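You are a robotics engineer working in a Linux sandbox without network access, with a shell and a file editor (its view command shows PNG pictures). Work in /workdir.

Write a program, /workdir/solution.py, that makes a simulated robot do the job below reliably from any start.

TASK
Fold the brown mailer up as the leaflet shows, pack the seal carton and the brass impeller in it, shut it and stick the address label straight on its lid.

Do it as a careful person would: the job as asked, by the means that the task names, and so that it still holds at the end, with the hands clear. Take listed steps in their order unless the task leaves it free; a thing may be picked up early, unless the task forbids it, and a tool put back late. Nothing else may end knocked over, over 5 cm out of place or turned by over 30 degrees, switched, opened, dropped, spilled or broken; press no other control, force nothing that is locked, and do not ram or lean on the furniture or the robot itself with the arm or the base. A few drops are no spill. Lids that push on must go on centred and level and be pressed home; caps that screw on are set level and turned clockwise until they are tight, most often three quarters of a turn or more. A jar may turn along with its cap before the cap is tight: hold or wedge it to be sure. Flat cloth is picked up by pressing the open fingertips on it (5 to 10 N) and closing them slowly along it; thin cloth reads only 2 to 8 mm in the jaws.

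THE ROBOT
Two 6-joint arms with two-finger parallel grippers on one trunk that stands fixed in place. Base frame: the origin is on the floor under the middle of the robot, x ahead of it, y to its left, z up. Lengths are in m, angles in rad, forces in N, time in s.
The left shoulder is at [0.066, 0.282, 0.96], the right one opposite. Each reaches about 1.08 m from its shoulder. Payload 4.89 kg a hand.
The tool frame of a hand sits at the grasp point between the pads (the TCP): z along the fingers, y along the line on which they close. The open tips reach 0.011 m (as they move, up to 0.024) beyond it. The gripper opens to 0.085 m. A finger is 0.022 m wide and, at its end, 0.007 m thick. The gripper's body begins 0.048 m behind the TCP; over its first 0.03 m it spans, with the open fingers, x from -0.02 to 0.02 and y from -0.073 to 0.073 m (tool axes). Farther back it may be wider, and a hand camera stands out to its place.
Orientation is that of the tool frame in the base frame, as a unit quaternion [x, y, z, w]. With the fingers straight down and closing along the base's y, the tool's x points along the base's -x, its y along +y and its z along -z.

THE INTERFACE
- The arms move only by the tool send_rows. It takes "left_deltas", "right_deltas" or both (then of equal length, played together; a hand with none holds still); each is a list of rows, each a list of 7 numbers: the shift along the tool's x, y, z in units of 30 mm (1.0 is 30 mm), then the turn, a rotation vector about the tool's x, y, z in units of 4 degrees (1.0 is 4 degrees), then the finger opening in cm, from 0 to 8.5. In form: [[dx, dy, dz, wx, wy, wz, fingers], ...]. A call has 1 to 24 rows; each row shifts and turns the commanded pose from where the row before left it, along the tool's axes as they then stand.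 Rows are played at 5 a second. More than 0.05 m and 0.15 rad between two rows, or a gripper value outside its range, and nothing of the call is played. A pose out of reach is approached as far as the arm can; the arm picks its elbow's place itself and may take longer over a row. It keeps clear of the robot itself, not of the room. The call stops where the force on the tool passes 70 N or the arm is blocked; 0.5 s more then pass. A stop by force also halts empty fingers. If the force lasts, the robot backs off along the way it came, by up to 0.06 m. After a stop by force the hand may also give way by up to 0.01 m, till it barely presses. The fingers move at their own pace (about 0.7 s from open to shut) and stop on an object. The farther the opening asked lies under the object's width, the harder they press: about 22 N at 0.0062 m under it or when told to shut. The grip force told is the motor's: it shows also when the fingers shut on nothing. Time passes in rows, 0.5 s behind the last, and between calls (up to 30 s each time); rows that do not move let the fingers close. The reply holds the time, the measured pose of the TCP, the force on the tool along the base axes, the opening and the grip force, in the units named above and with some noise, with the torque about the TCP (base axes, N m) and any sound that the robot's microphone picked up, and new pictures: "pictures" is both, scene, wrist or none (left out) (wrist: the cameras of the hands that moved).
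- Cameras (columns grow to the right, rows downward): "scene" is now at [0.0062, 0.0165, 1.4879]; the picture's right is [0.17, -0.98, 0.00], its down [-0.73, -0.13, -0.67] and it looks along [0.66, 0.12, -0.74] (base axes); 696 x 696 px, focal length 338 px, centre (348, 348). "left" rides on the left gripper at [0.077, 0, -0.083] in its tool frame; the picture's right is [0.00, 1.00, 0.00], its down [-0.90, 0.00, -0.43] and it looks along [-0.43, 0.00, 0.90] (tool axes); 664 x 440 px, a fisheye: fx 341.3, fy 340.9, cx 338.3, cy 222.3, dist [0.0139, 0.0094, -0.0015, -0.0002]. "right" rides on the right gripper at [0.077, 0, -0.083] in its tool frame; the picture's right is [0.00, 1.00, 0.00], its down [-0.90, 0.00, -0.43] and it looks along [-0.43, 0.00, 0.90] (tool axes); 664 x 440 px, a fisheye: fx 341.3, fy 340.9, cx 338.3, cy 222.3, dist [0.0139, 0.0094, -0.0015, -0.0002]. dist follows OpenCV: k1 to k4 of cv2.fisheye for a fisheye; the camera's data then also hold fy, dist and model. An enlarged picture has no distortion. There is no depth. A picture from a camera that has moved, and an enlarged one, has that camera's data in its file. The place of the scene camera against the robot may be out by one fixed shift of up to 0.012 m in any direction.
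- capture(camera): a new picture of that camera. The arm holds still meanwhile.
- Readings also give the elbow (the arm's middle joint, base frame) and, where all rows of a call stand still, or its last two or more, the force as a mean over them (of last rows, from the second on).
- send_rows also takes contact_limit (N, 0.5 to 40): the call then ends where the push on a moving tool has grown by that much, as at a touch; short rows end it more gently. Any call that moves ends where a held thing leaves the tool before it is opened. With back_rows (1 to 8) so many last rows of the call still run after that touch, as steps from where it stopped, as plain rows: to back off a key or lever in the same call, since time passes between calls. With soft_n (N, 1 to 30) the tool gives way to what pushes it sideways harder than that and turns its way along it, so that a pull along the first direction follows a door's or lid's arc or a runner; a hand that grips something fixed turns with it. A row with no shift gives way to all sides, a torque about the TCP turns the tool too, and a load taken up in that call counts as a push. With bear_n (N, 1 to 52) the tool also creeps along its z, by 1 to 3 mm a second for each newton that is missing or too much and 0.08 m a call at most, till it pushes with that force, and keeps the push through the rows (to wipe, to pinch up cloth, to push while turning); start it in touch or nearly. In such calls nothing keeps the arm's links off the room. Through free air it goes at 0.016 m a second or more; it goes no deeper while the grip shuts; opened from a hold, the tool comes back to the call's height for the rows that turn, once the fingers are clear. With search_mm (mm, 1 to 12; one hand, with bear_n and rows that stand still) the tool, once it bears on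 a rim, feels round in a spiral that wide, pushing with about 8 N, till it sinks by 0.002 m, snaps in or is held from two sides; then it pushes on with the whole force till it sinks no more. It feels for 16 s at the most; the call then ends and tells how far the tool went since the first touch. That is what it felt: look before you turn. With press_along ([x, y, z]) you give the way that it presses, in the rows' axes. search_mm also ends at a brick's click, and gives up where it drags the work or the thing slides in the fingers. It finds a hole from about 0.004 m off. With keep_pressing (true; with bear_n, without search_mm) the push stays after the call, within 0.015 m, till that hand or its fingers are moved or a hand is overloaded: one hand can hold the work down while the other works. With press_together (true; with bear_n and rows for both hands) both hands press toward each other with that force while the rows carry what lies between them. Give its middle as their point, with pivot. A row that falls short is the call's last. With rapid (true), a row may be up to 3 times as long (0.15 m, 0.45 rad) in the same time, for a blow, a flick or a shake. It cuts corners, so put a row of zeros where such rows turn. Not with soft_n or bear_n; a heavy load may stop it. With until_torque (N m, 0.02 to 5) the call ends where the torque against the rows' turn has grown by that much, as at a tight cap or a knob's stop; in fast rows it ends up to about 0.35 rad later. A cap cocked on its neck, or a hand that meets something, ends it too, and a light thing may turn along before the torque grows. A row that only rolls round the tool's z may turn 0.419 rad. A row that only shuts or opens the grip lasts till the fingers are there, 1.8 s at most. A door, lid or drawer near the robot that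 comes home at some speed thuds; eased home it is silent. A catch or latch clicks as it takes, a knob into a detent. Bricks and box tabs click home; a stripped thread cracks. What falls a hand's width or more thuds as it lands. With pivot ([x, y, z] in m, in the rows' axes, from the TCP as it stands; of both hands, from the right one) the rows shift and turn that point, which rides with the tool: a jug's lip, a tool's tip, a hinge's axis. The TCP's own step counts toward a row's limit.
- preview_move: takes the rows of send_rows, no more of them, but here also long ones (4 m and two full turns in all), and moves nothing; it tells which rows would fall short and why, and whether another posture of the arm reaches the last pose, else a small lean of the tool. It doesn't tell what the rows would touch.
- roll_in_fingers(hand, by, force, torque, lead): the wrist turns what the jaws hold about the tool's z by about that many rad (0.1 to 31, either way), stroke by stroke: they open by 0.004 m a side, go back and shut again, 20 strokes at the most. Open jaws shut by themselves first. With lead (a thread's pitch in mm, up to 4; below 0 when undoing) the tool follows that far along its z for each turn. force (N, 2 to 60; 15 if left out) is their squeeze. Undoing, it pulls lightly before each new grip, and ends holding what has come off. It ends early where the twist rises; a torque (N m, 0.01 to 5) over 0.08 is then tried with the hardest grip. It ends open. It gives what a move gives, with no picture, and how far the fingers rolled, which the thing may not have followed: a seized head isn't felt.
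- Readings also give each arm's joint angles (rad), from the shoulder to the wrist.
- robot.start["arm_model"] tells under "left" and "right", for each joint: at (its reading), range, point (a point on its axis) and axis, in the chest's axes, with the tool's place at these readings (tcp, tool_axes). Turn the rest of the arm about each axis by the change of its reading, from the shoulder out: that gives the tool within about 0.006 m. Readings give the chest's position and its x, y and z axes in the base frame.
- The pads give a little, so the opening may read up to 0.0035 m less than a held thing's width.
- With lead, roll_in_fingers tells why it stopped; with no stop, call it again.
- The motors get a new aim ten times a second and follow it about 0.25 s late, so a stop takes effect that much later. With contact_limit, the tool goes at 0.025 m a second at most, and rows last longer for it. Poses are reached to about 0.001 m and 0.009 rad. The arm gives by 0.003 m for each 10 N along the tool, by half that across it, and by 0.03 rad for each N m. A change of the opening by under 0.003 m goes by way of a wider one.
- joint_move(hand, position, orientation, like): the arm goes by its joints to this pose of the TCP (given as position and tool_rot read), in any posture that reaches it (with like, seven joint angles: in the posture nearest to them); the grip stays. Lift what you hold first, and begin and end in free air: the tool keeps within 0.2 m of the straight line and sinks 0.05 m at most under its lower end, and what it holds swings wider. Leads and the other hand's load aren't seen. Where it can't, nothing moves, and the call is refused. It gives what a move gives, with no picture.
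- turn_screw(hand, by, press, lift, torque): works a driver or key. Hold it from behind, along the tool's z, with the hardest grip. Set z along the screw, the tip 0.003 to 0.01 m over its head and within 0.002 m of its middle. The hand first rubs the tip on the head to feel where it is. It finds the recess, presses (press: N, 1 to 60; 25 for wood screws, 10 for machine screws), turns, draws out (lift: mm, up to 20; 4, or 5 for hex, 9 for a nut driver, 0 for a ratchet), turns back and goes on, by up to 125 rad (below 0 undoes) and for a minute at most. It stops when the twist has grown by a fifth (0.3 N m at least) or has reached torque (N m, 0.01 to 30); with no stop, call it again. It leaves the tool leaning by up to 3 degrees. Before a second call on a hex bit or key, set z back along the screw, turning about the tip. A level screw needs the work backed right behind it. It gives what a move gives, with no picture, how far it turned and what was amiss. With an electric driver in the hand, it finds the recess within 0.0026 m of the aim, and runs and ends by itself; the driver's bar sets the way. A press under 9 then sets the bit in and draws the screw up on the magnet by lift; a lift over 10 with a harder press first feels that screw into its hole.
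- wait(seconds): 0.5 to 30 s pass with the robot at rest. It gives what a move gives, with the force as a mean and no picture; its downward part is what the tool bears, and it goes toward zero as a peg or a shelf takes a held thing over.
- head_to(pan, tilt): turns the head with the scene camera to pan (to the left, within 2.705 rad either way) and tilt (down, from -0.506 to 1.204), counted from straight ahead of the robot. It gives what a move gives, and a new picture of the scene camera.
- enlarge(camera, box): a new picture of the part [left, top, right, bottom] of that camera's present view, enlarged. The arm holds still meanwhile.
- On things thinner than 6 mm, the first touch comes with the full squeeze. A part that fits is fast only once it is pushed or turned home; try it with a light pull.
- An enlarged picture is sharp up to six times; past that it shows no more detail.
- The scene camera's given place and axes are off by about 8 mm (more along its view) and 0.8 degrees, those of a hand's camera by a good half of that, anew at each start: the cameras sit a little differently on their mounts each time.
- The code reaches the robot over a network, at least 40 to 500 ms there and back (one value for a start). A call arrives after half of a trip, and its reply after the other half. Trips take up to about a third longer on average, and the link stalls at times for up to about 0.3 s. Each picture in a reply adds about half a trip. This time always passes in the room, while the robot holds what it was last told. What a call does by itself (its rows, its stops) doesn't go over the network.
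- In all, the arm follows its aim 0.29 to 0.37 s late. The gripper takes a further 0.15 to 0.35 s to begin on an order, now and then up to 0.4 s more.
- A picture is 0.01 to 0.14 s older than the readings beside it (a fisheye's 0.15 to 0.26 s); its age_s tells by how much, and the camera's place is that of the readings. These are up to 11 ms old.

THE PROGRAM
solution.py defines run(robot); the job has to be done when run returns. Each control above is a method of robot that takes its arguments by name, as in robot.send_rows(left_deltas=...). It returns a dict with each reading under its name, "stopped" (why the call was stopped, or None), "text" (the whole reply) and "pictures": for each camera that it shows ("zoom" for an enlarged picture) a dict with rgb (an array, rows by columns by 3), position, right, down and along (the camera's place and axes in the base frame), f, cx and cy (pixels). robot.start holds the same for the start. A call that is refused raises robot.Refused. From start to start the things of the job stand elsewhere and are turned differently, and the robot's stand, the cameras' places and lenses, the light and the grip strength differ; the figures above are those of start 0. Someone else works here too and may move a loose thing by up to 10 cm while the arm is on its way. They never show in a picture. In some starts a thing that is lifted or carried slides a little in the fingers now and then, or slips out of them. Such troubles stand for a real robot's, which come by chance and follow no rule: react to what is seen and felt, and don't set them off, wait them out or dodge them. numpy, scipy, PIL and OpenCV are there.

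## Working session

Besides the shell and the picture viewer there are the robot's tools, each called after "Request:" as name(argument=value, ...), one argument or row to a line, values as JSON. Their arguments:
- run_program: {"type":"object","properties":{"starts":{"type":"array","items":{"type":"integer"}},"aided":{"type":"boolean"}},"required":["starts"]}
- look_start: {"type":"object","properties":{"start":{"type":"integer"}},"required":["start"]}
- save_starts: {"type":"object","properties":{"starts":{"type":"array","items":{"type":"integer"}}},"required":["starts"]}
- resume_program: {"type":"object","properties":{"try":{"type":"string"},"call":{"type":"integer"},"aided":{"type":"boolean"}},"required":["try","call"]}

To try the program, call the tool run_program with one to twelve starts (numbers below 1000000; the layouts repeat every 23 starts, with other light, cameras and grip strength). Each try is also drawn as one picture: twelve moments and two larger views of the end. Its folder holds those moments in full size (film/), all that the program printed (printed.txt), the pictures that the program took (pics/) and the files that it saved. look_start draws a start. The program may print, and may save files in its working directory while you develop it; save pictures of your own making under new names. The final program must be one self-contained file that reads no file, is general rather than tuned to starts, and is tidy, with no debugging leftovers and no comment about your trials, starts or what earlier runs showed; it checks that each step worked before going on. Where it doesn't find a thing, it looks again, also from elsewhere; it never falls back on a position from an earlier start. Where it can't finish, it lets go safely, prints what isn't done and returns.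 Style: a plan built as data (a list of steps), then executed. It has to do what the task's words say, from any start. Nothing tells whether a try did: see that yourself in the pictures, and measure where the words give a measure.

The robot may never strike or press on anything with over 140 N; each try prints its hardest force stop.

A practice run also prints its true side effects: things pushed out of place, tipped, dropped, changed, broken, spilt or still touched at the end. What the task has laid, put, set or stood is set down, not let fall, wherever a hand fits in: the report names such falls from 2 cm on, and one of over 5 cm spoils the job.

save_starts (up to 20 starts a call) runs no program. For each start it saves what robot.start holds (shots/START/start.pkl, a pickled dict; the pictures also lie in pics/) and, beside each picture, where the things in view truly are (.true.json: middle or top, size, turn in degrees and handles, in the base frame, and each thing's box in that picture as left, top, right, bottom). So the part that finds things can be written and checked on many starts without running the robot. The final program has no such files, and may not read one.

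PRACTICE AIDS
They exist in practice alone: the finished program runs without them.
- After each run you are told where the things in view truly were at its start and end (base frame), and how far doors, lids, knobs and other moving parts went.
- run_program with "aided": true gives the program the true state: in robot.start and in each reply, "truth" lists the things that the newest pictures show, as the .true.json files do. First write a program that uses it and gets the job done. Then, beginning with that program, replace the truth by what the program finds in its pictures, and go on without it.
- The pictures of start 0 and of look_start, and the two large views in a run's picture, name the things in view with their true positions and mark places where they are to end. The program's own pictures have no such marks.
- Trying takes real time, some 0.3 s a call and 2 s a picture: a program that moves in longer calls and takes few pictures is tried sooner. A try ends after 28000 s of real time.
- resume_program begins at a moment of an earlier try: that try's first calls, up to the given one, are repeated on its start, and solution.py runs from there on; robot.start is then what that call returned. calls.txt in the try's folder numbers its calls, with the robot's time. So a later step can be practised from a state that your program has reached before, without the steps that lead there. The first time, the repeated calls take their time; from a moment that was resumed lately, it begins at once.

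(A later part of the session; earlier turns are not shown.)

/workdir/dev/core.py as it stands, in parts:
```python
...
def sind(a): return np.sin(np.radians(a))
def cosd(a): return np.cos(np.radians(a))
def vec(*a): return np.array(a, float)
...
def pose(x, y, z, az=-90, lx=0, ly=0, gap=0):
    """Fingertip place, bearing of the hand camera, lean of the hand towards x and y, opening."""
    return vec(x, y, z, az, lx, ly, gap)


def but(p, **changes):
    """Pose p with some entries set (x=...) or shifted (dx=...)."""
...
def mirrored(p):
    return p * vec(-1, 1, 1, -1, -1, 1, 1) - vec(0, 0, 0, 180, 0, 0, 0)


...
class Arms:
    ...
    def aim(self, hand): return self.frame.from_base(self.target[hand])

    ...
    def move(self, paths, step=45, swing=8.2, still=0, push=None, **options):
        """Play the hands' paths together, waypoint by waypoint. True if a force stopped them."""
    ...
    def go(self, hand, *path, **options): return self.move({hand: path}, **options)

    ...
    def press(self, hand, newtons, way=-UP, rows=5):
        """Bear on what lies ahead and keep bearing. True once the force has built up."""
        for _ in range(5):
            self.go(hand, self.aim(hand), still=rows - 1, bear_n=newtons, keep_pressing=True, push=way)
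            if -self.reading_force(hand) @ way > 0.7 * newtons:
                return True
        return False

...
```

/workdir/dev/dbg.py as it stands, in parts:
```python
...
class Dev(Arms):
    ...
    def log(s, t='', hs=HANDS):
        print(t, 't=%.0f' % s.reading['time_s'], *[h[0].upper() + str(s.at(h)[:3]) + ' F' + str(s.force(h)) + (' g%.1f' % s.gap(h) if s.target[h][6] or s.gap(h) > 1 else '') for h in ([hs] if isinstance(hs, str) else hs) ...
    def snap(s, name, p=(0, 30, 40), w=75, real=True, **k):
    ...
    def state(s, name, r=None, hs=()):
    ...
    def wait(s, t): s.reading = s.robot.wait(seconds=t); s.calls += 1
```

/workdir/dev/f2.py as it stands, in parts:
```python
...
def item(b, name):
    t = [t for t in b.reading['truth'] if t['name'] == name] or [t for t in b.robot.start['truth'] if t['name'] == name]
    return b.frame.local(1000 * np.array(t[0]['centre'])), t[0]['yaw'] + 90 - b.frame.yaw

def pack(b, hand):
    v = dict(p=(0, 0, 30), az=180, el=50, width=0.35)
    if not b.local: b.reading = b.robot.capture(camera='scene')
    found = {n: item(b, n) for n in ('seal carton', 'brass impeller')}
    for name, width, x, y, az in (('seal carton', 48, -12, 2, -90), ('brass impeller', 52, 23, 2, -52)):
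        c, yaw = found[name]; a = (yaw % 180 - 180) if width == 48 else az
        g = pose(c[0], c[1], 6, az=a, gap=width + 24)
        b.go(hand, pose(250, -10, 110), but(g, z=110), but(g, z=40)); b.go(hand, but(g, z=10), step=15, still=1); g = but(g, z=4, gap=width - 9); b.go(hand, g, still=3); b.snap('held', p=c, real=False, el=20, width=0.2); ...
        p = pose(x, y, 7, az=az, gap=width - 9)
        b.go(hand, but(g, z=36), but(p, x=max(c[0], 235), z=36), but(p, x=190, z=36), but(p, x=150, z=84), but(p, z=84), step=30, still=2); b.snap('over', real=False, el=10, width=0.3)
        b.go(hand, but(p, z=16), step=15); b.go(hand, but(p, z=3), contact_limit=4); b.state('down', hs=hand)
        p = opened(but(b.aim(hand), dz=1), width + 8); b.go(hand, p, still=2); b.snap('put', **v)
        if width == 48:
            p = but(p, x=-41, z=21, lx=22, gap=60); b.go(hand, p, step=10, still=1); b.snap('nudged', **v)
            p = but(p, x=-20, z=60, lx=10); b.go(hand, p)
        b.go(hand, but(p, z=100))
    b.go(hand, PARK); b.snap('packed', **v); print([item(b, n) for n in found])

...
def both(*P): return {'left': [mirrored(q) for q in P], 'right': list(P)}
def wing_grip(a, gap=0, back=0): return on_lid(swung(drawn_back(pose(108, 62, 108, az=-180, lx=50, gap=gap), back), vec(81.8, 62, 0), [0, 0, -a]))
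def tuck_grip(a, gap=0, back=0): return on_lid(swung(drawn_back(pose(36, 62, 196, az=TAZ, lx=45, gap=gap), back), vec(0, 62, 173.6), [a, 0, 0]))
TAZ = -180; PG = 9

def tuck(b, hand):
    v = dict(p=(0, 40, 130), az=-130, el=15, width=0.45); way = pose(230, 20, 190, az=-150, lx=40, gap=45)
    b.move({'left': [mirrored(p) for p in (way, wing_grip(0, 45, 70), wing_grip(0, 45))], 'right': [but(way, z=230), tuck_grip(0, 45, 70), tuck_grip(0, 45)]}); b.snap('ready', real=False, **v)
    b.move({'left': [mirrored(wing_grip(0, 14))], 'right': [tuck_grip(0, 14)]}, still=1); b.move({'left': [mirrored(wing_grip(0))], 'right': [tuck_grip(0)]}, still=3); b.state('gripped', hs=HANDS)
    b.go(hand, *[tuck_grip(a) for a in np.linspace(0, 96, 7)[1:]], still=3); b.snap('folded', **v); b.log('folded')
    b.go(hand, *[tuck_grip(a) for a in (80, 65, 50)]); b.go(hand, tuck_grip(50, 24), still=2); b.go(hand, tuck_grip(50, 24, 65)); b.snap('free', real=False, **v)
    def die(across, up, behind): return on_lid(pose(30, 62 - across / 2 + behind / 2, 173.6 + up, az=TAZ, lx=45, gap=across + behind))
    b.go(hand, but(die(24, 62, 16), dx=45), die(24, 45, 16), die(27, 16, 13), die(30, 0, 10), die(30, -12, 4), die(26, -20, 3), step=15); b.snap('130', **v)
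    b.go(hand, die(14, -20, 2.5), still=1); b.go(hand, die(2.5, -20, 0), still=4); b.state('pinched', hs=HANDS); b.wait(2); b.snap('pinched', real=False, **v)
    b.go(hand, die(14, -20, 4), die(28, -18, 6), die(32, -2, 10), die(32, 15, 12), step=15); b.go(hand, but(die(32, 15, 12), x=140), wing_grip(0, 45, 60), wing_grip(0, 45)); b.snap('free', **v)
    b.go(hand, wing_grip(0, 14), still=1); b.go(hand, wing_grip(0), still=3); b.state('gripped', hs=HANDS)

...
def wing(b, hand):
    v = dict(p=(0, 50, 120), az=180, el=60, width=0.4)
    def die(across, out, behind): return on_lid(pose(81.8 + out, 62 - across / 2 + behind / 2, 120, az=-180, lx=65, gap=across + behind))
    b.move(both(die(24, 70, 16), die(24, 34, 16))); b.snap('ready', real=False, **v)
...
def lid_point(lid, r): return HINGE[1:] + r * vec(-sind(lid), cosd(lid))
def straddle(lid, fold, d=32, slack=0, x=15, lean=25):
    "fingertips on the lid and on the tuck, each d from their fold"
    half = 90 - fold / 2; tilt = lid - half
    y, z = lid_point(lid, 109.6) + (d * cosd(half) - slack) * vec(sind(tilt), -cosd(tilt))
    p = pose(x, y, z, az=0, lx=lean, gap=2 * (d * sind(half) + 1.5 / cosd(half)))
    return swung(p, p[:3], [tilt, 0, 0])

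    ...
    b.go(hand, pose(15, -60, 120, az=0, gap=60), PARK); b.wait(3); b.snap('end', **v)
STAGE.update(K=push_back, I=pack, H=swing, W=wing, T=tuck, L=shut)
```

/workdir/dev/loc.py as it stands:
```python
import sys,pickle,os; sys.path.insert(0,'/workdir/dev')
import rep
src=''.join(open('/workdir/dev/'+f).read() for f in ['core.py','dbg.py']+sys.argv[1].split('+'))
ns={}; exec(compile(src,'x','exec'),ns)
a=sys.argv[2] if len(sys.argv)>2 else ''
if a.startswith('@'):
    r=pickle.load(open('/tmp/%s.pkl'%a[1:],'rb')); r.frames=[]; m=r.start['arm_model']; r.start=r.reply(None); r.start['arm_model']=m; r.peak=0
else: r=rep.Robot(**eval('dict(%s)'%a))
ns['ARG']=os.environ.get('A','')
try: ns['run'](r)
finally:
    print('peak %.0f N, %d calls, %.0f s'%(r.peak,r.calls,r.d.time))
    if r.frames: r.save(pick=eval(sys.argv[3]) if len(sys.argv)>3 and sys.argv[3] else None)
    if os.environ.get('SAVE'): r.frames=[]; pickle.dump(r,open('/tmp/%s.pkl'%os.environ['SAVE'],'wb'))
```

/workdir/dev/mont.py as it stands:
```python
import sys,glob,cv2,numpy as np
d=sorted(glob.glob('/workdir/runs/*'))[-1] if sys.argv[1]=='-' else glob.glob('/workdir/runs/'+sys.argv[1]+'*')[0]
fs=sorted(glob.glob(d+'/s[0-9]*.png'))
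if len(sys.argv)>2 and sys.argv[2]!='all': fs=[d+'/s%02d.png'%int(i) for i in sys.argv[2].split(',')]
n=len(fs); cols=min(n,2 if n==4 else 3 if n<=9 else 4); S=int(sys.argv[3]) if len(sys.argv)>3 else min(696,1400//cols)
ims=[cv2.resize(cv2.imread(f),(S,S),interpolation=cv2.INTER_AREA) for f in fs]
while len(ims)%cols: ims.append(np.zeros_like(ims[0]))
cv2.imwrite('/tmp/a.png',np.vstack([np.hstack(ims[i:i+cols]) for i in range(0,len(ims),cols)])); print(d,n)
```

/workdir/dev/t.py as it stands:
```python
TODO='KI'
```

View /tmp/a.png

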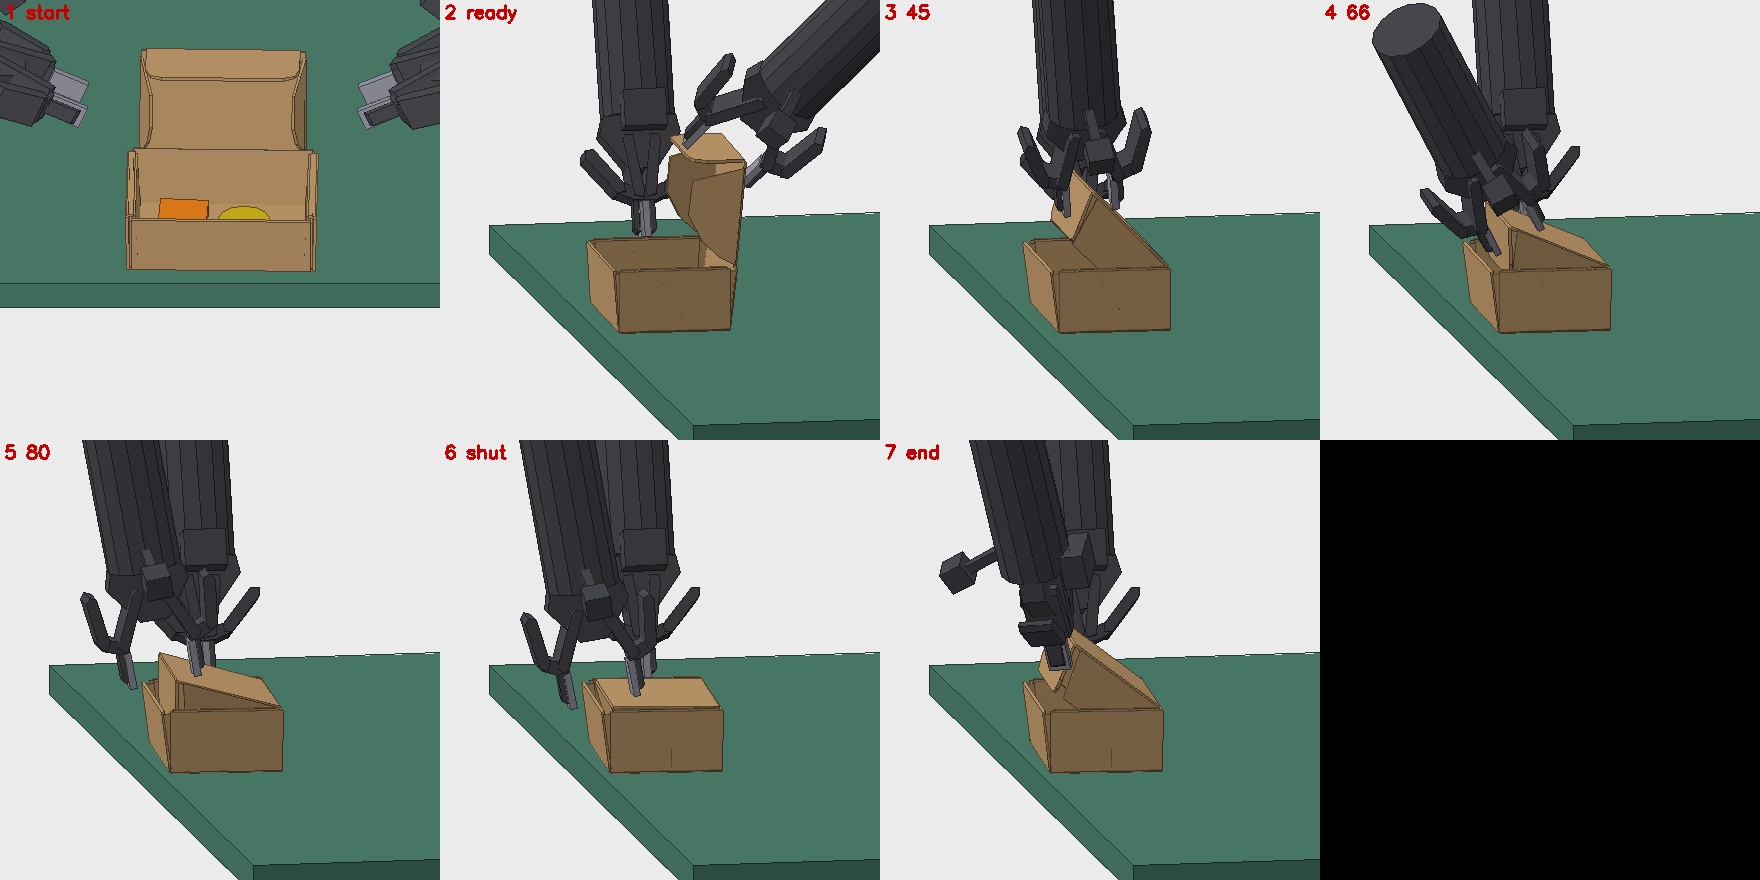

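```bash
cd /workdir/dev; python3 - <<'EOF'
s=open('f2.py').read()
s=s.replace("az=-180, lx=50, gap=gap","az=0, lx=50, gap=gap").replace("TAZ = -180","TAZ = 0").replace("az=-150, lx=40, gap=45","az=-30, lx=40, gap=45").replace("120, az=-180, lx=65","120, az=0, lx=65")
a=s.index('def straddle'); b_=s.index('STAGE.update')
s=s[:a]+'''def straddle(lid, gap, d=28, lift=0, lean=30, tilt=0):
    "the rear fingertip on the lid, d from its fold"
    y, z = lid_point(lid, 109.6 - d) + 1.5 * vec(cosd(lid), sind(lid))
    return pose(20, y - gap / 2 * cosd(tilt), z - gap / 2 * sind(tilt) + lift + 11 * sind(lean), az=0, lx=lean, ly=-tilt, gap=gap)

def shut(b, hand):
    v = dict(p=(0, 0, 100), az=-100, el=10, width=0.45); t = pose(100, 0, 70, az=0, lx=22)
    b.move({'left': [mirrored(p) for p in (pose(170, 0, 140, az=0, lx=35), but(t, z=100), but(t, z=76))], 'right': [pose(170, 40, 190, az=0, lx=45, gap=80), pose(110, 44, 215, az=0, lx=45, gap=80)]}); b.press('left', 15); b.state('top', hs='left')
    b.go(hand, straddle(-12, 80, lift=55, lean=45), straddle(-12, 80, lean=45)); b.snap('ready', real=False, **v)
    b.go(hand, straddle(5, 80, lean=40), straddle(20, 76), straddle(34, 60), straddle(46, 46), step=15); b.snap('45', **v); b.log('45')
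    b.go(hand, straddle(56, 43, tilt=10), straddle(66, 43, tilt=18), step=10); b.snap('66', **v); b.log('66')
    b.go(hand, straddle(73, 50, d=16, tilt=10), step=8); b.state('73', hs=hand)
    b.go(hand, straddle(82, 60, d=14), step=8); b.snap('82', **v)
    b.go(hand, straddle(100, 60, d=14), contact_limit=10); b.snap('shut', **v); b.log('shut'); b.wait(3)
    b.go(hand, but(b.aim(hand), dz=15), step=3); b.state('eased', hs=hand); b.go(hand, but(b.aim(hand), dz=70), pose(190, -60, 160, az=-30, lx=30)); b.wait(3); b.snap('end', **v)
'''+s[b_:]
open('f2.py','w').write(s)
EOF
V=1 A=THW SAVE=s5 python3 loc.py f1.py+f2.py+t.py @s4; cp /tmp/a.png /tmp/b.png; V=1 A=L SAVE=s6 python3 loc.py f1.py+f2.py+t.py @s5
```

```text
  c0 t235 #1 start @[ 1. 58.  1.] -1/0 BW=83 FW=88 LBE=89 LFE=90 LIW=89 LOW=89 LWT=89 RBE=89 RFE=90 RIW=89 ROW=89 RWT=89 | 
  c1 t238 #2 ready @[ 0. -0.  1.] -0/0 BW=83 | 
  c3 t241 gripped @[-0. -1.  1.] 0/0 BW=84 L[-107.1   65.7  107. ] F[-0.9  0.1  0.2] g2.8 R[ 35.2  73.4 194.6] F[1.  0.3 0.2] g2.8 | knuckleL>LLW:1 knuckleR>TF:1 linkL>LLW:2 linkR>TF:2 padL>LLW padR>TF
  ARM LOW right 0.768
  c4 t245 #3 folded @[-0. -1.  1.] 0/0 BW=84 TF=96 | knuckleL>LLW:2 knuckleR>TF:2 linkL>LLW:2 linkR>TF:2 padL>LLW padR>TF
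folded t=245 L[-107.    65.7  107. ] F[-0.5 -0.7  0.3] g2.8 R[ 35.3  49.4 172.8] F[1.4 1.7 5. ] g2.8 
  c7 t249 #4 free @[-0. -1.  1.] -0/0 BW=84 TF=50 | knuckleL>LLW:2 knuckleR>TF:2 linkL>LLW:2 linkR>TF:2 padL>LLW padR>TF
  c8 t253 #5 130 @[-0. -1.  1.] -0/0 BW=84 TF=134 | knuckleL>LLW:2 knuckleR>TF:3 knuckleR>lid:2 linkL>LLW:2 linkR>TF:3 linkR>lid:2 padL>LLW padR>TF padR>lid
  c10 t256 pinched @[-2. -4.  1.] -1/0 BW=83 TF=176 L[-107.4   65.9  107. ] F[-1.5  1.  -0.2] g2.8 R[ 31.4  66.7 155.5] F[ 1.4 -1.4  1.9] g5.1 | knuckleL>LLW:2 knuckleR>TF:2 knuckleR>lid:2 linkL>LLW:2 linkR>TF:3 linkR>lid:2 padL>LLW padR>TF padR>lid
  c11 t258 #6 pinched @[-2. -4.  1.] -1/0 BW=83 TF=176 | knuckleL>LLW:2 knuckleR>TF:3 knuckleR>lid:3 linkL>LLW:2 linkR>TF:3 linkR>lid:3 padL>LLW padR>TF padR>lid
  c13 t262 #7 free @[-1. -4.  1.] -1/0 BW=83 FW=87 TF=107 | knuckleL>LLW:2 knuckleR>TF:2 knuckleR>lid:2 linkL>LLW:2 linkR>TF:3 linkR>lid:3 padL>LLW padR>TF padR>lid
  c15 t265 gripped @[ 0. -3.  1.] -0/0 BW=83 FW=87 TF=107 L[-106.3   65.8  106.9] F[2.5 0.1 0.2] g2.8 R[107.   65.6 107.3] F[-4.1 -0.5  0.9] g2.9 | knuckleL>LLW:2 knuckleR>RLW:1 linkL>LLW:2 linkR>RLW:2 padL>LLW padR>RLW
  c16 t269 #8 swung @[-1. -3.  1.] -1/0 BW=83 FW=87 RLW=104 TF=95 | couplerR>TF knuckleL>LLW:2 knuckleR>RLW:2 knuckleR>TF:5 linkL>LLW:2 linkR>RLW:2 linkR>TF padL>LLW padR>RLW
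swung t=269 L[-106.5   65.8  106.9] F[1.7 0.4 0.6] g2.8 R[ 75.7  39.5 109.4] F[-1.1 -1.   0.5] g2.9 
  c18 t275 #9 swung @[ 1. -4.  2.] 0/0 BW=83 FW=87 LLW=104 RLW=54 TF=95 | couplerL>TF couplerR>TF knuckleL>LLW:2 knuckleR>RLW:2 linkL>LLW:2 linkL>TF:4 linkR>RLW:2 linkR>TF:3 padL>LLW padR>RLW
swung t=275 L[-75.1  39.5 109.2] F[ 0.7 -0.8 -0.2] g2.9 R[ 97.   44.  109.3] F[-0.8  0.9 -0.7] g2.8 
  c21 t280 #10 free @[ 0. -4.  1.] -0/0 BW=83 FW=86 LLW=54 RLW=54 TF=95 | couplerL>TF knuckleL>LLW:2 knuckleR>RLW:2 linkL>LLW:2 linkL>TF:4 linkR>RLW:2 padL>LLW padR>RLW
  c22 t283 #11 ready @[ 0. -4.  1.] -0/0 BW=83 FW=86 LLW=54 RLW=54 TF=95 | 
  c23 t285 #12 130 @[ 0. -3.  1.] 0/0 BW=83 FW=86 LLW=141 RLW=142 TF=95 | knuckleL>LLW:3 knuckleL>lid:2 knuckleR>RLW:3 knuckleR>lid:2 linkL>LLW:4 linkL>lid:3 linkR>RLW:4 linkR>lid:4 padL>LLW padL>lid padR>RLW padR>lid
  c25 t288 #13 pinched @[ 1. -5.  1.] 0/0 BW=83 FW=86 LLW=169 RLW=169 TF=95 | knuckleL>LLW:2 knuckleL>lid:1 knuckleR>RLW:2 knuckleR>lid:1 linkL>LLW:3 linkL>lid:2 linkR>RLW:2 linkR>lid:2 padL>LLW padL>lid padR>RLW padR>lid
  c25 t288 pinched @[ 1. -5.  1.] 0/0 BW=83 FW=86 LLW=169 RLW=169 TF=95 L[-51.   63.1 119.5] F[-1.  -0.2  0.1] g10.3 R[ 50.9  63.8 119.5] F[ 1.2 -0.4 -0.1] g10.2 | 
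  c26 t291 #14 free @[ 1. -3.  1.] 0/0 BW=83 FW=86 LLW=101 RLW=102 TF=95 | knuckleL>LLW:1 knuckleL>lid:1 knuckleR>RLW:1 knuckleR>lid:1 linkL>LLW:2 linkL>lid:2 linkR>RLW:2 linkR>lid:2 padL>LLW padL>lid padR>RLW padR>lid
peak 10 N, 120 calls, 291 s
  c0 t291 #1 start @[ 2. 55.  1.] -1/0 BW=83 FW=86 LBE=89 LFE=90 LIW=89 LLW=101 LOW=89 LWT=89 RBE=89 RFE=90 RIW=89 RLW=102 ROW=89 RWT=89 TF=95 | 
  c3 t297 top @[-0. -0.  1.] -0/0 BW=83 FW=86 LLW=101 RLW=102 TF=95 L[-100.    -0.    63.3] F[ 0.8 -0.2 17.2] | padL>LIW:3 padL>LOW:1 padL>LWT
  c4 t298 #2 ready @[-0. -0.  1.] -0/0 BW=83 FW=86 LLW=101 RLW=102 TF=95 | knuckleR>TF:3 knuckleR>lid:2 linkR>TF linkR>lid padL>LOW:1 padL>LWT padR>TF:1 padR>lid
  c5 t300 #3 45 @[ 1. -3.  1.] -1/0 FW=83 LLW=101 Lid=28 RLW=102 TF=82 | knuckleR>TF:4 knuckleR>lid:3 linkR>TF linkR>lid padL>LOW:1 padL>LWT padR>TF padR>lid
45 t=300 L[-99.8  -0.5  63.1] F[ 1.5 -2.2 17. ] R[ 15.9 -17.2 132. ] F[-16.3   2.   22. ] g68.1 
  c6 t302 #4 66 @[ 1. -3.  1.] -1/0 FW=83 LLW=101 Lid=47 RLW=101 TF=85 | padL>LOW:1 padL>LWT padR>TF padR>lid
66 t=302 L[-99.8  -0.4  63. ] F[ 1.5 -1.6 16.2] R[ 17.  -32.8 102.3] F[-13.2  -3.3  21.7] g70.2 
  c7 t303 73 @[ 3. -5.  1.] -2/0 FW=83 LLW=101 Lid=57 RLW=101 TF=60 R[ 18.1 -48.6  94.7] F[-8.9 11.5  7.8] g80.9 | padL>LOW:1 padL>LWT padR>TF padR>lid
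  c8 t304 #5 82 @[2. 2. 1.] 1/0 BW=82 FW=83 LLW=101 Lid=89 RLW=101 | padL>LOW:1 padL>LWT padR>TF padR>lid
  c9 t306 #6 shut @[2. 3. 1.] 1/0 BW=82 FW=83 LLW=101 Lid=99 RLW=101 TF=-12 | padL>LOW:1 padL>LWT padR>TF padR>lid
shut t=306 L[-100.7    0.9   62.1] F[-2.6  4.1 12.4] R[ 21.6 -64.7  68.5] F[ 1.9 -3.7  3.2] g61.9 stopped (right hand): the forc
  c11 t311 eased @[2. 3. 1.] 1/0 BW=82 FW=83 LLW=100 Lid=90 RLW=101 R[ 21.4 -64.3  83.1] F[ 1.5 -1.5  2. ] g61.8 | padL>LOW:1 padL>LWT padR>TF padR>lid
  c13 t316 #7 end @[2. 3. 1.] 1/0 BW=83 FW=83 LLW=100 Lid=60 RLW=101 TF=58 | padL>LOW:1 padL>LWT padR>TF padR>lid
peak 28 N, 131 calls, 316 s
```

```bash
cd /workdir/dev; python3 - <<'EOF'
s=open('f2.py').read()
s=s.replace("straddle(-12, 80, lift=55, lean=45), straddle(-12, 80, lean=45)","straddle(-12, 52, d=12, lift=45, lean=40, tilt=-22), straddle(-12, 52, d=12, lean=40, tilt=-22)")
s=s.replace("straddle(5, 80, lean=40), straddle(20, 76), straddle(34, 60), straddle(46, 46)","straddle(5, 48, d=13, lean=36, tilt=-22), straddle(20, 48, d=22, tilt=-18), straddle(34, 46, tilt=-10), straddle(46, 44)").replace("lx=45, gap=80), pose(110, 44, 215, az=0, lx=45, gap=80)","lx=45, gap=52), pose(110, 60, 220, az=0, lx=45, gap=52)")
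open('f2.py','w').write(s)
EOF
V=1 A=L SAVE=s6 python3 loc.py f1.py+f2.py+t.py @s5; echo "TODO='KITHWL'" > t.py; cd ..; cat dev/core.py dev/dbg.py dev/f1.py dev/f2.py dev/t.py > solution.py; tail -5 runs/027_start0/calls.txt
```

```text
  c0 t291 #1 start @[ 2. 55.  1.] -1/0 BW=83 FW=86 LBE=89 LFE=90 LIW=89 LLW=101 LOW=89 LWT=89 RBE=89 RFE=90 RIW=89 RLW=102 ROW=89 RWT=89 TF=95 | 
  c3 t297 top @[-0. -0.  1.] -0/0 BW=83 FW=86 LLW=101 RLW=102 TF=95 L[-100.    -0.    63.3] F[ 0.8 -0.2 17.2] | padL>LIW:3 padL>LOW:1 padL>LWT
  c4 t298 #2 ready @[-0. -0.  1.] -0/0 BW=83 FW=86 LLW=101 RLW=102 TF=95 | padL>LOW:1 padL>LWT padR>TF:4 padR>lid:2
  c5 t300 #3 45 @[-0. -0.  1.] -0/0 FW=83 LLW=101 Lid=42 RLW=101 TF=99 | padL>LOW:1 padL>LWT padR>TF padR>lid
45 t=300 L[-100.3   -0.    63.2] F[-0.8 -0.1 16.9] R[ 19.9 -16.6 127.3] F[0.5 0.  3.4] g44.8 
  c6 t302 #4 66 @[ 0. -0.  1.] -0/0 FW=83 LLW=101 Lid=64 RLW=101 TF=101 | padL>LOW:1 padL>LWT padR>TF padR>lid
66 t=302 L[-100.4   -0.    63.1] F[-1.   0.1 16.3] R[ 19.8 -31.6  97.3] F[ 0.1 -0.5  2.7] g43.4 
  c7 t303 73 @[ 0. -0.  1.] -0/0 FW=83 LLW=101 Lid=72 RLW=101 TF=101 R[ 19.6 -50.4  93.2] F[-0.2  1.6  1.6] g50.6 | padL>LOW:1 padL>LWT padR>TF padR>lid
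  c8 t304 #5 82 @[ 0. -0.  1.] -0/0 FW=83 LLW=101 Lid=81 RLW=101 TF=101 | padL>LOW:1 padL>LWT padR>lid
  c9 t306 #6 shut @[ 0. -0.  1.] -0/0 FW=83 LLW=101 Lid=94 RLW=101 TF=101 | padL>LOW:1 padL>LWT padR>lid
shut t=306 L[-100.6   -0.    63. ] F[-1.8 -0.2 15.8] R[ 20.2 -63.2  65.2] F[ 0.7 -0.8  4.1] g60.3 stopped (right hand): the forc
  c11 t311 eased @[ 0. -0.  1.] -0/0 FW=83 LLW=100 Lid=85 RLW=101 TF=101 R[ 19.9 -63.   79.1] F[-0.2  0.4  0.9] g60.2 | padL>LOW:1 padL>LWT padR>lid
  c13 t316 #7 end @[ 0. -0.  1.] -0/0 FW=83 LLW=100 Lid=57 RLW=101 TF=101 | padL>LOW:1 padL>LWT padR>TF:2 padR>lid
peak 17 N, 131 calls, 316 s
98 205.5 s capture
99 205.7 s enlarge
100 207.6 s send_rows
101 207.6 s enlarge
102 212.3 s wait
```

Request:
resume_program(
  try="026_start0",
  call=97,
  aided=true,
)

```text
start 0: the program crashed; ended at 215 s after 8 calls; force stops 0; side effects: none; picture: runs/028_start0/film.png
truly, at the start (base frame, m): brown mailer middle [0.724, 0.101, 0.741], turned -103.0 degrees; seal carton middle [0.834, -0.19, 0.749], turned -50.0 degrees; brown mailer inside top [0.728, 0.1, 0.743], turned -103.0 degrees; brass impeller middle [0.728, -0.191, 0.749], turned 21.0 degrees; address label middle [0.857, 0.378, 0.815], turned -76.0 degrees; brown mailer left front ear middle [0.666, 0.233, 0.741], turned to -0.0 degrees (shut 90.0, open 0.0); brown mailer left inner wall middle [0.769, 0.29, 0.741], turned to 0.0 degrees (shut 90.0, open 0.0); brown mailer left wall top middle [0.761, 0.257, 0.741], turned to 0.0 degrees (shut 90.0, open 0.0); brown mailer left outer wall middle [0.753, 0.223, 0.741], turned to -0.0 degrees (shut 90.0, open 0.0); brown mailer front wall middle [0.639, 0.122, 0.741], turned to 0.0 degrees (shut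 90.0, open 0.0); label feeder middle [0.891, 0.387, 0.777], turned -76.0 degrees; brown mailer left back ear middle [0.835, 0.193, 0.741], turned to 0.0 degrees (shut 90.0, open 0.0); brown mailer right inner wall middle [0.679, -0.088, 0.741], turned to 0.0 degrees (shut 90.0, open 0.0); brown mailer right wall top middle [0.687, -0.054, 0.741], turned to 0.0 degrees (shut 90.0, open 0.0); brown mailer right front ear middle [0.613, 0.009, 0.741], turned to -0.0 degrees (shut 90.0, open 0.0); brown mailer right outer wall middle [0.695, -0.02, 0.741], turned to -0.0 degrees (shut 90.0, open 0.0)
truly, at the end (base frame, m): brown mailer middle [0.677, 0.099, 0.741], turned -89.0 degrees; seal carton middle [0.834, -0.19, 0.749], turned -50.0 degrees; brown mailer inside top [0.681, 0.099, 0.743], turned -89.0 degrees; brass impeller middle [0.728, -0.191, 0.749], turned 21.0 degrees; address label middle [0.857, 0.378, 0.815], turned -76.0 degrees; brown mailer right wall top middle [0.679, 0.008, 0.805], turned to 89.0 degrees (shut 90.0, open 0.0); brown mailer right lid wing middle [0.745, -0.005, 0.859], turned to 1.2 degrees (shut 90.0, open 0.0); brown mailer right outer wall middle [0.679, 0.005, 0.773], turned to 89.5 degrees (shut 90.0, open 0.0); brown mailer right inner wall middle [0.679, 0.012, 0.774], turned to 90.3 degrees (shut 90.0, open 0.0); brown mailer right back ear middle [0.713, 0.009, 0.774], turned to 89.5 degrees (shut 90.0, open 0.0); brown mailer left wall top middle [0.675, 0.189, 0.804], turned to 93.0 degrees (shut 90.0, open 0.0); brown mailer left outer wall middle [0.675, 0.192, 0.773], turned to 89.6 degrees (shut 90.0, open 0.0); brown mailer left inner wall middle [0.675, 0.185, 0.773], turned to 86.3 degrees (shut 90.0, open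 0.0); brown mailer left lid wing middle [0.741, 0.205, 0.859], turned to 0.0 degrees (shut 90.0, open 0.0); brown mailer left back ear middle [0.709, 0.189, 0.774], turned to 89.5 degrees (shut 90.0, open 0.0); brown mailer front wall middle [0.62, 0.097, 0.773], turned to 89.8 degrees (shut 90.0, open 0.0)
truly, parts that move: brown mailer left front ear turns from 90 (shut) to 0 (open) degrees: -0 at the start, -0 to -0 on the way, -0 at the end; brown mailer left inner wall turns from 90 (shut) to 0 (open) degrees: 0 at the start, 0 to 86.3 on the way, 86.3 at the end; brown mailer left wall top turns from 90 (shut) to 0 (open) degrees: 0 at the start, 0 to 93 on the way, 93 at the end; brown mailer left outer wall turns from 90 (shut) to 0 (open) degrees: -0 at the start, -0 to 89.6 on the way, 89.6 at the end; brown mailer front wall turns from 90 (shut) to 0 (open) degrees: 0 at the start, 0 to 89.8 on the way, 89.8 at the end; brown mailer left back ear turns from 90 (shut) to 0 (open) degrees: 0 at the start, 0 to 89.5 on the way, 89.5 at the end; brown mailer right inner wall turns from 90 (shut) to 0 (open) degrees: 0 at the start, 0 to 90.3 on the way, 90.3 at the end; brown mailer right wall top turns from 90 (shut) to 0 (open) degrees: 0 at the start, 0 to 89 on the way, 89 at the end
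  c1 t205 #1 start @[-6. -4.  2.] 1/0 BW=85 FW=90 LIW=86 LOW=90 LWT=93 RBE=90 RIW=90 ROW=90 RWT=89
  c6 t215 #2 back @[-2. -1.  1.] 0/0 LIW=86
Traceback (most recent call last):
  File "solution.py", line 356, in run
    b.formed = c.upper() in 'KIHWTDLA'; STAGE[c.upper()](b, h)
                                        ~~~~~~~~~~~~~~~~^^^^^^
  File "solution.py", line 377, in pack
    b.go(hand, pose(250, -10, 110), but(g, z=110), but(g, z=40)); b.go(hand, but(g, z=10), step=15, still=1); g = but(g, z=4, gap=width - 9); b.go(hand, g, still=3); b.snap('held', p=c, real=False, el=20, width=0.2); b.state('held', hs=hand)
    ~~~~^^^^^^^^^^^^^^^^^^^^^^^^^^^^^^^^^^^^^^^^^^^^^^^^^^^^^^^^
  File "solution.py", line 174, in go
    def go(self, hand, *path, **options): return self.move({hand: path}, **options)
                                                 ~~~~~~~~~^^^^^^^^^^^^^^^^^^^^^^^^^
  File "solution.py", line 128, in move
    if np.linalg.norm(self.force(h)) < 3.5 and np.linalg.norm((self.at(h) - self.aim(h))[:3]) > 1.5:
                      ~~~~~~~~~~^^^
  File "solution.py", line 114, in force
    return vec(*self.reading.get(hand + '_mean force', self.reading[hand + '_contact_force'])) @ self.frame.axes
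                                                       ~~~~~~~~~~~~^^^^^^^^^^^^^^^^^^^^^^^^^
KeyError: 'right_contact_force'
```

```bash
cd /workdir/dev; sed -i "s/if not b.local: b.reading = b.robot.capture(camera='scene')/b.seen_items = b.reading['truth'] if b.local else b.robot.capture(camera='scene')['truth']/; s/t = \[t for t in b.reading\['truth'\] if t\['name'\] == name\] or \[t for t in b.robot.start\['truth'\] if t\['name'\] == name\]/t = [t for t in b.seen_items if t['name'] == name]/; s/; print(\[item(b, n) for n in found\])//" f2.py; cd ..; cat dev/core.py dev/dbg.py dev/f1.py dev/f2.py dev/t.py > solution.py
```

```text
(no output)
```

Request:
resume_program(
  try="026_start0",
  call=97,
  aided=true,
)

```text
start 0: the program ran to its end; ended at 346 s after 82 calls; force stops 0; side effects: none; picture: runs/029_start0/film.png
truly, at the start (base frame, m): brown mailer middle [0.724, 0.101, 0.741], turned -103.0 degrees; seal carton middle [0.834, -0.19, 0.749], turned -50.0 degrees; brown mailer inside top [0.728, 0.1, 0.743], turned -103.0 degrees; brass impeller middle [0.728, -0.191, 0.749], turned 21.0 degrees; address label middle [0.857, 0.378, 0.815], turned -76.0 degrees; brown mailer left front ear middle [0.666, 0.233, 0.741], turned to -0.0 degrees (shut 90.0, open 0.0); brown mailer left inner wall middle [0.769, 0.29, 0.741], turned to 0.0 degrees (shut 90.0, open 0.0); brown mailer left wall top middle [0.761, 0.257, 0.741], turned to 0.0 degrees (shut 90.0, open 0.0); brown mailer left outer wall middle [0.753, 0.223, 0.741], turned to -0.0 degrees (shut 90.0, open 0.0); brown mailer front wall middle [0.639, 0.122, 0.741], turned to 0.0 degrees (shut 90.0, open 0.0); label feeder middle [0.891, 0.387, 0.777],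 turned -76.0 degrees; brown mailer left back ear middle [0.835, 0.193, 0.741], turned to 0.0 degrees (shut 90.0, open 0.0); brown mailer right inner wall middle [0.679, -0.088, 0.741], turned to 0.0 degrees (shut 90.0, open 0.0); brown mailer right wall top middle [0.687, -0.054, 0.741], turned to 0.0 degrees (shut 90.0, open 0.0); brown mailer right front ear middle [0.613, 0.009, 0.741], turned to -0.0 degrees (shut 90.0, open 0.0); brown mailer right outer wall middle [0.695, -0.02, 0.741], turned to -0.0 degrees (shut 90.0, open 0.0)
truly, at the end (base frame, m): brown mailer middle [0.67, 0.093, 0.741], turned -94.0 degrees; seal carton middle [0.673, 0.129, 0.752], turned -6.0 degrees; brown mailer inside top [0.674, 0.092, 0.743], turned -94.0 degrees; brass impeller middle [0.664, 0.068, 0.752], turned 15.0 degrees; address label middle [0.857, 0.378, 0.815], turned -76.0 degrees; brown mailer left wall top middle [0.677, 0.183, 0.804], turned to 92.9 degrees (shut 90.0, open 0.0); brown mailer left outer wall middle [0.677, 0.186, 0.773], turned to 89.6 degrees (shut 90.0, open 0.0); brown mailer left lid wing middle [0.673, 0.174, 0.82], turned to 92.1 degrees (shut 90.0, open 0.0); brown mailer left inner wall middle [0.676, 0.179, 0.773], turned to 86.5 degrees (shut 90.0, open 0.0); brown mailer left front ear middle [0.642, 0.185, 0.774], turned to 89.5 degrees (shut 90.0, open 0.0); brown mailer lid middle [0.682, 0.092, 0.838], turned to 50.7 degrees (shut 90.0, open 0.0); brown mailer front wall middle [0.611, 0.097, 0.773], turned to 84.6 degrees (shut 90.0, open 0.0); brown mailer back wall middle [0.726, 0.089, 0.773], turned to 91.2 degrees (shut 90.0, open 0.0); brown mailer tuck flap middle [0.613, 0.097, 0.863], turned to 56.8 degrees (shut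 90.0, open 0.0); brown mailer right lid wing middle [0.662, 0.013, 0.82], turned to 93.9 degrees (shut 90.0, open 0.0); brown mailer right wall top middle [0.664, 0.003, 0.805], turned to 88.7 degrees (shut 90.0, open 0.0)
truly, parts that move: brown mailer left front ear turns from 90 (shut) to 0 (open) degrees: -0 at the start, -0 to 89.6 on the way, 89.5 at the end; brown mailer left inner wall turns from 90 (shut) to 0 (open) degrees: 0 at the start, 0 to 86.5 on the way, 86.5 at the end; brown mailer left wall top turns from 90 (shut) to 0 (open) degrees: 0 at the start, 0 to 93 on the way, 92.9 at the end; brown mailer left outer wall turns from 90 (shut) to 0 (open) degrees: -0 at the start, -0 to 89.7 on the way, 89.6 at the end; brown mailer front wall turns from 90 (shut) to 0 (open) degrees: 0 at the start, 0 to 89.9 on the way, 84.6 at the end; brown mailer left back ear turns from 90 (shut) to 0 (open) degrees: 0 at the start, 0 to 0 on the way, 0 at the end; brown mailer right inner wall turns from 90 (shut) to 0 (open) degrees: 0 at the start, 0 to 90.7 on the way, 90.7 at the end; brown mailer right wall top turns from 90 (shut) to 0 (open) degrees: 0 at the start, 0 to 89 on the way, 88.7 at the end
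8.2] F[ 0.2 -1.4  0.4] g2.6 R[ 36.4  73.5 196.6] F[ 0.3  0.9 -0.2] g2.8
  c34 t266 #7 folded @[-1.  2.  2.] 1/0 LIW=86 TF=95
folded t=266 L[-107.8   66.2  108.1] F[0.1 1.1 0.4] g2.6 R[ 36.5  49.2 173.8] F[-0.1 -0.4  0.3] g2.9 
  c39 t275 #8 130 @[-2.  1.  1.] 0/0 BW=85 LIW=86 TF=135
  c41 t279 pinched @[-1.  1.  1.] 1/0 BW=85 LIW=86 TF=172 L[-107.4   66.   108.1] F[ 0.9 -0.4  0.1] g2.8 R[ 29.9  69.2 152. ] F[-0.4  0.5  0.3] g6.8
  c45 t287 #9 free @[-1.  1.  2.] 1/0 LIW=86 TF=100
  c47 t290 gripped @[-2.  0.  2.] 0/0 LIW=86 TF=100 L[-107.7   66.   108.2] F[ 0.1 -0.3  0.3] g2.8 R[108.6  66.1 107.9] F[0.1 0.3 0. ] g2.8
  c49 t294 #10 swung @[0. 2. 1.] 1/0 LIW=86 RLW=105 TF=100
swung t=294 L[-106.5   66.1  108.1] F[ 4.6 -0.1  0.3] g2.8 R[ 74.   40.9 110.9] F[-4.2  0.7  0.8] g3.3 
  c52 t301 #11 swung @[2. 1. 1.] 2/0 LIW=86 LLW=103 RLW=56 TF=99
swung t=301 L[-76.2  40.6 110.7] F[-4.   0.4  3.5] g3.2 R[ 98.7  45.7 110.4] F[ 2.7  0.6 -0.9] g3.3 
  c56 t307 #12 free @[1. 1. 1.] 2/0 LIW=86 LLW=52 RLW=54 TF=99
  c59 t312 #13 130 @[4. 2. 1.] 1/0 LIW=86 LLW=137 RLW=142 TF=99
  c61 t316 pinched @[ 1. -1.  2.] 0/0 LIW=86 LLW=171 RLW=172 TF=99 L[-52.7  64.4 119.5] F[-0.4  0.2 -0.1] g7.5 R[ 51.3  63.6 119.9] F[0.8 0.1 0.3] g7.9
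  c63 t319 #14 free @[2. 1. 1.] 0/0 LIW=86 LLW=92 RLW=94 TF=99
  c65 t323 top @[2. 1. 1.] 0/0 BW=85 LIW=86 LLW=92 RLW=94 TF=99 L[-100.6    0.2   61.6] F[-0.3 -2.5  9.4]
  c68 t327 #15 45 @[2. 1. 1.] 0/0 LIW=86 LLW=92 Lid=39 RLW=94 TF=100
45 t=327 L[-100.8    0.6   61.4] F[-1.  -2.4 15.9] R[ 17.7 -15.  127.7] F[0.6 1.5 1.2] g44.7 
  c70 t329 #16 66 @[2. 1. 1.] -1/0 LIW=86 LLW=92 Lid=59 RLW=94 TF=101
66 t=329 L[-100.8    0.6   61.4] F[-0.7 -1.5 15.7] R[ 21.  -31.   99.8] F[-3.1  3.7  6.1] g44.9 
  c71 t331 73 @[ 4. -6.  1.] -4/0 FW=84 LIW=86 LLW=92 Lid=69 RLW=94 TF=85 R[ 21.3 -50.8  92.8] F[0.8 1.2 2.3] g50.8
  c73 t333 #17 82 @[ 4. -7.  1.] -5/0 FW=85 LIW=86 LLW=92 Lid=78 RLW=94 TF=69
  !! stopped in row 1 (right hand): the force on the tool changed by as much as was asked; the commanded pose now lies on the row's line, as far along as the tool got
  c75 t335 #18 shut @[ 4. -7.  1.] -5/0 FW=85 LIW=86 LLW=92 Lid=85 RLW=94 TF=36
shut t=335 L[-101.2   -0.2   38.7] F[-0.2  0.4  0. ] R[ 19.3 -62.8  75.5] F[ 0.9 -0.9  3.2] g61.2 stopped in row 1 (right hand):
  c77 t340 eased @[ 4. -7.  1.] -5/0 FW=85 LIW=86 LLW=92 Lid=76 RLW=94 TF=57 R[ 19.9 -62.7  89.1] F[0.2 1.3 0.8] g60.7
  c80 t346 #19 end @[ 4. -8.  1.] -5/0 FW=85 LIW=86 LLW=92 Lid=51 RLW=94 TF=57
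```

```bash
cd /workdir; head -20 runs/029_start0/printed.txt; python3 dev/mont.py - 3,5,6,9,14,15,16,17,18,19 460
```

```text
  c1 t205 #1 start @[-6. -4.  1.] 1/0 BW=85 FW=90 LIW=86 LOW=90 LWT=93 RBE=90 RIW=90 ROW=90 RWT=89
  c6 t215 #2 back @[-2. -1.  1.] 0/0 LIW=86
  c9 t221 held @[-2. -1.  1.] 0/0 LIW=86 R[288.6 151.1   3.1] F[-0.2  0.3 -0.2] g48.1
  !! stopped in row 1 (right hand): the force on the tool changed by as much as was asked; the commanded pose now lies on the row's line, as far along as the tool got
  c12 t230 down @[-2. -1.  1.] 0/0 BW=85 LIW=86 R[-11.    1.8   6.1] F[-0.  -1.   0.7] g48.1
  c14 t232 #3 put @[-2. -1.  1.] 0/0 BW=85 LIW=86
  c16 t233 #4 nudged @[-2. -1.  1.] 0/0 BW=85 LIW=86
  c21 t242 held @[-2. -1.  1.] 0/0 LIW=86 R[288.   44.6   3.1] F[ 0.4 -0.1 -0.2] g51.6
  !! stopped in row 1 (right hand): the force on the tool changed by as much as was asked; the commanded pose now lies on the row's line, as far along as the tool got
  c24 t249 down @[-2. -1.  1.] 0/0 BW=85 LIW=86 R[23.9  1.4  5.8] F[0.  0.2 0.8] g51.6
  c26 t251 #5 put @[-2. -1.  1.] 0/0 BW=85 LIW=86
  c29 t254 #6 packed @[-2. -1.  1.] 0/0 LIW=86
  c32 t262 gripped @[-2.  0.  1.] 0/0 BW=85 LIW=86 L[-107.7   65.7  108.2] F[ 0.2 -1.4  0.4] g2.6 R[ 36.4  73.5 196.6] F[ 0.3  0.9 -0.2] g2.8
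  c34 t266 #7 folded @[-1.  2.  2.] 1/0 LIW=86 TF=95
folded t=266 L[-107.8   66.2  108.1] F[0.1 1.1 0.4] g2.6 R[ 36.5  49.2 173.8] F[-0.1 -0.4  0.3] g2.9 
  c39 t275 #8 130 @[-2.  1.  1.] 0/0 BW=85 LIW=86 TF=135
  c41 t279 pinched @[-1.  1.  1.] 1/0 BW=85 LIW=86 TF=172 L[-107.4   66.   108.1] F[ 0.9 -0.4  0.1] g2.8 R[ 29.9  69.2 152. ] F[-0.4  0.5  0.3] g6.8
  c45 t287 #9 free @[-1.  1.  2.] 1/0 LIW=86 TF=100
  c47 t290 gripped @[-2.  0.  2.] 0/0 LIW=86 TF=100 L[-107.7   66.   108.2] F[ 0.1 -0.3  0.3] g2.8 R[108.6  66.1 107.9] F[0.1 0.3 0. ] g2.8
  c49 t294 #10 swung @[0. 2. 1.] 1/0 LIW=86 RLW=105 TF=100
/workdir/runs/029_start0 10
```

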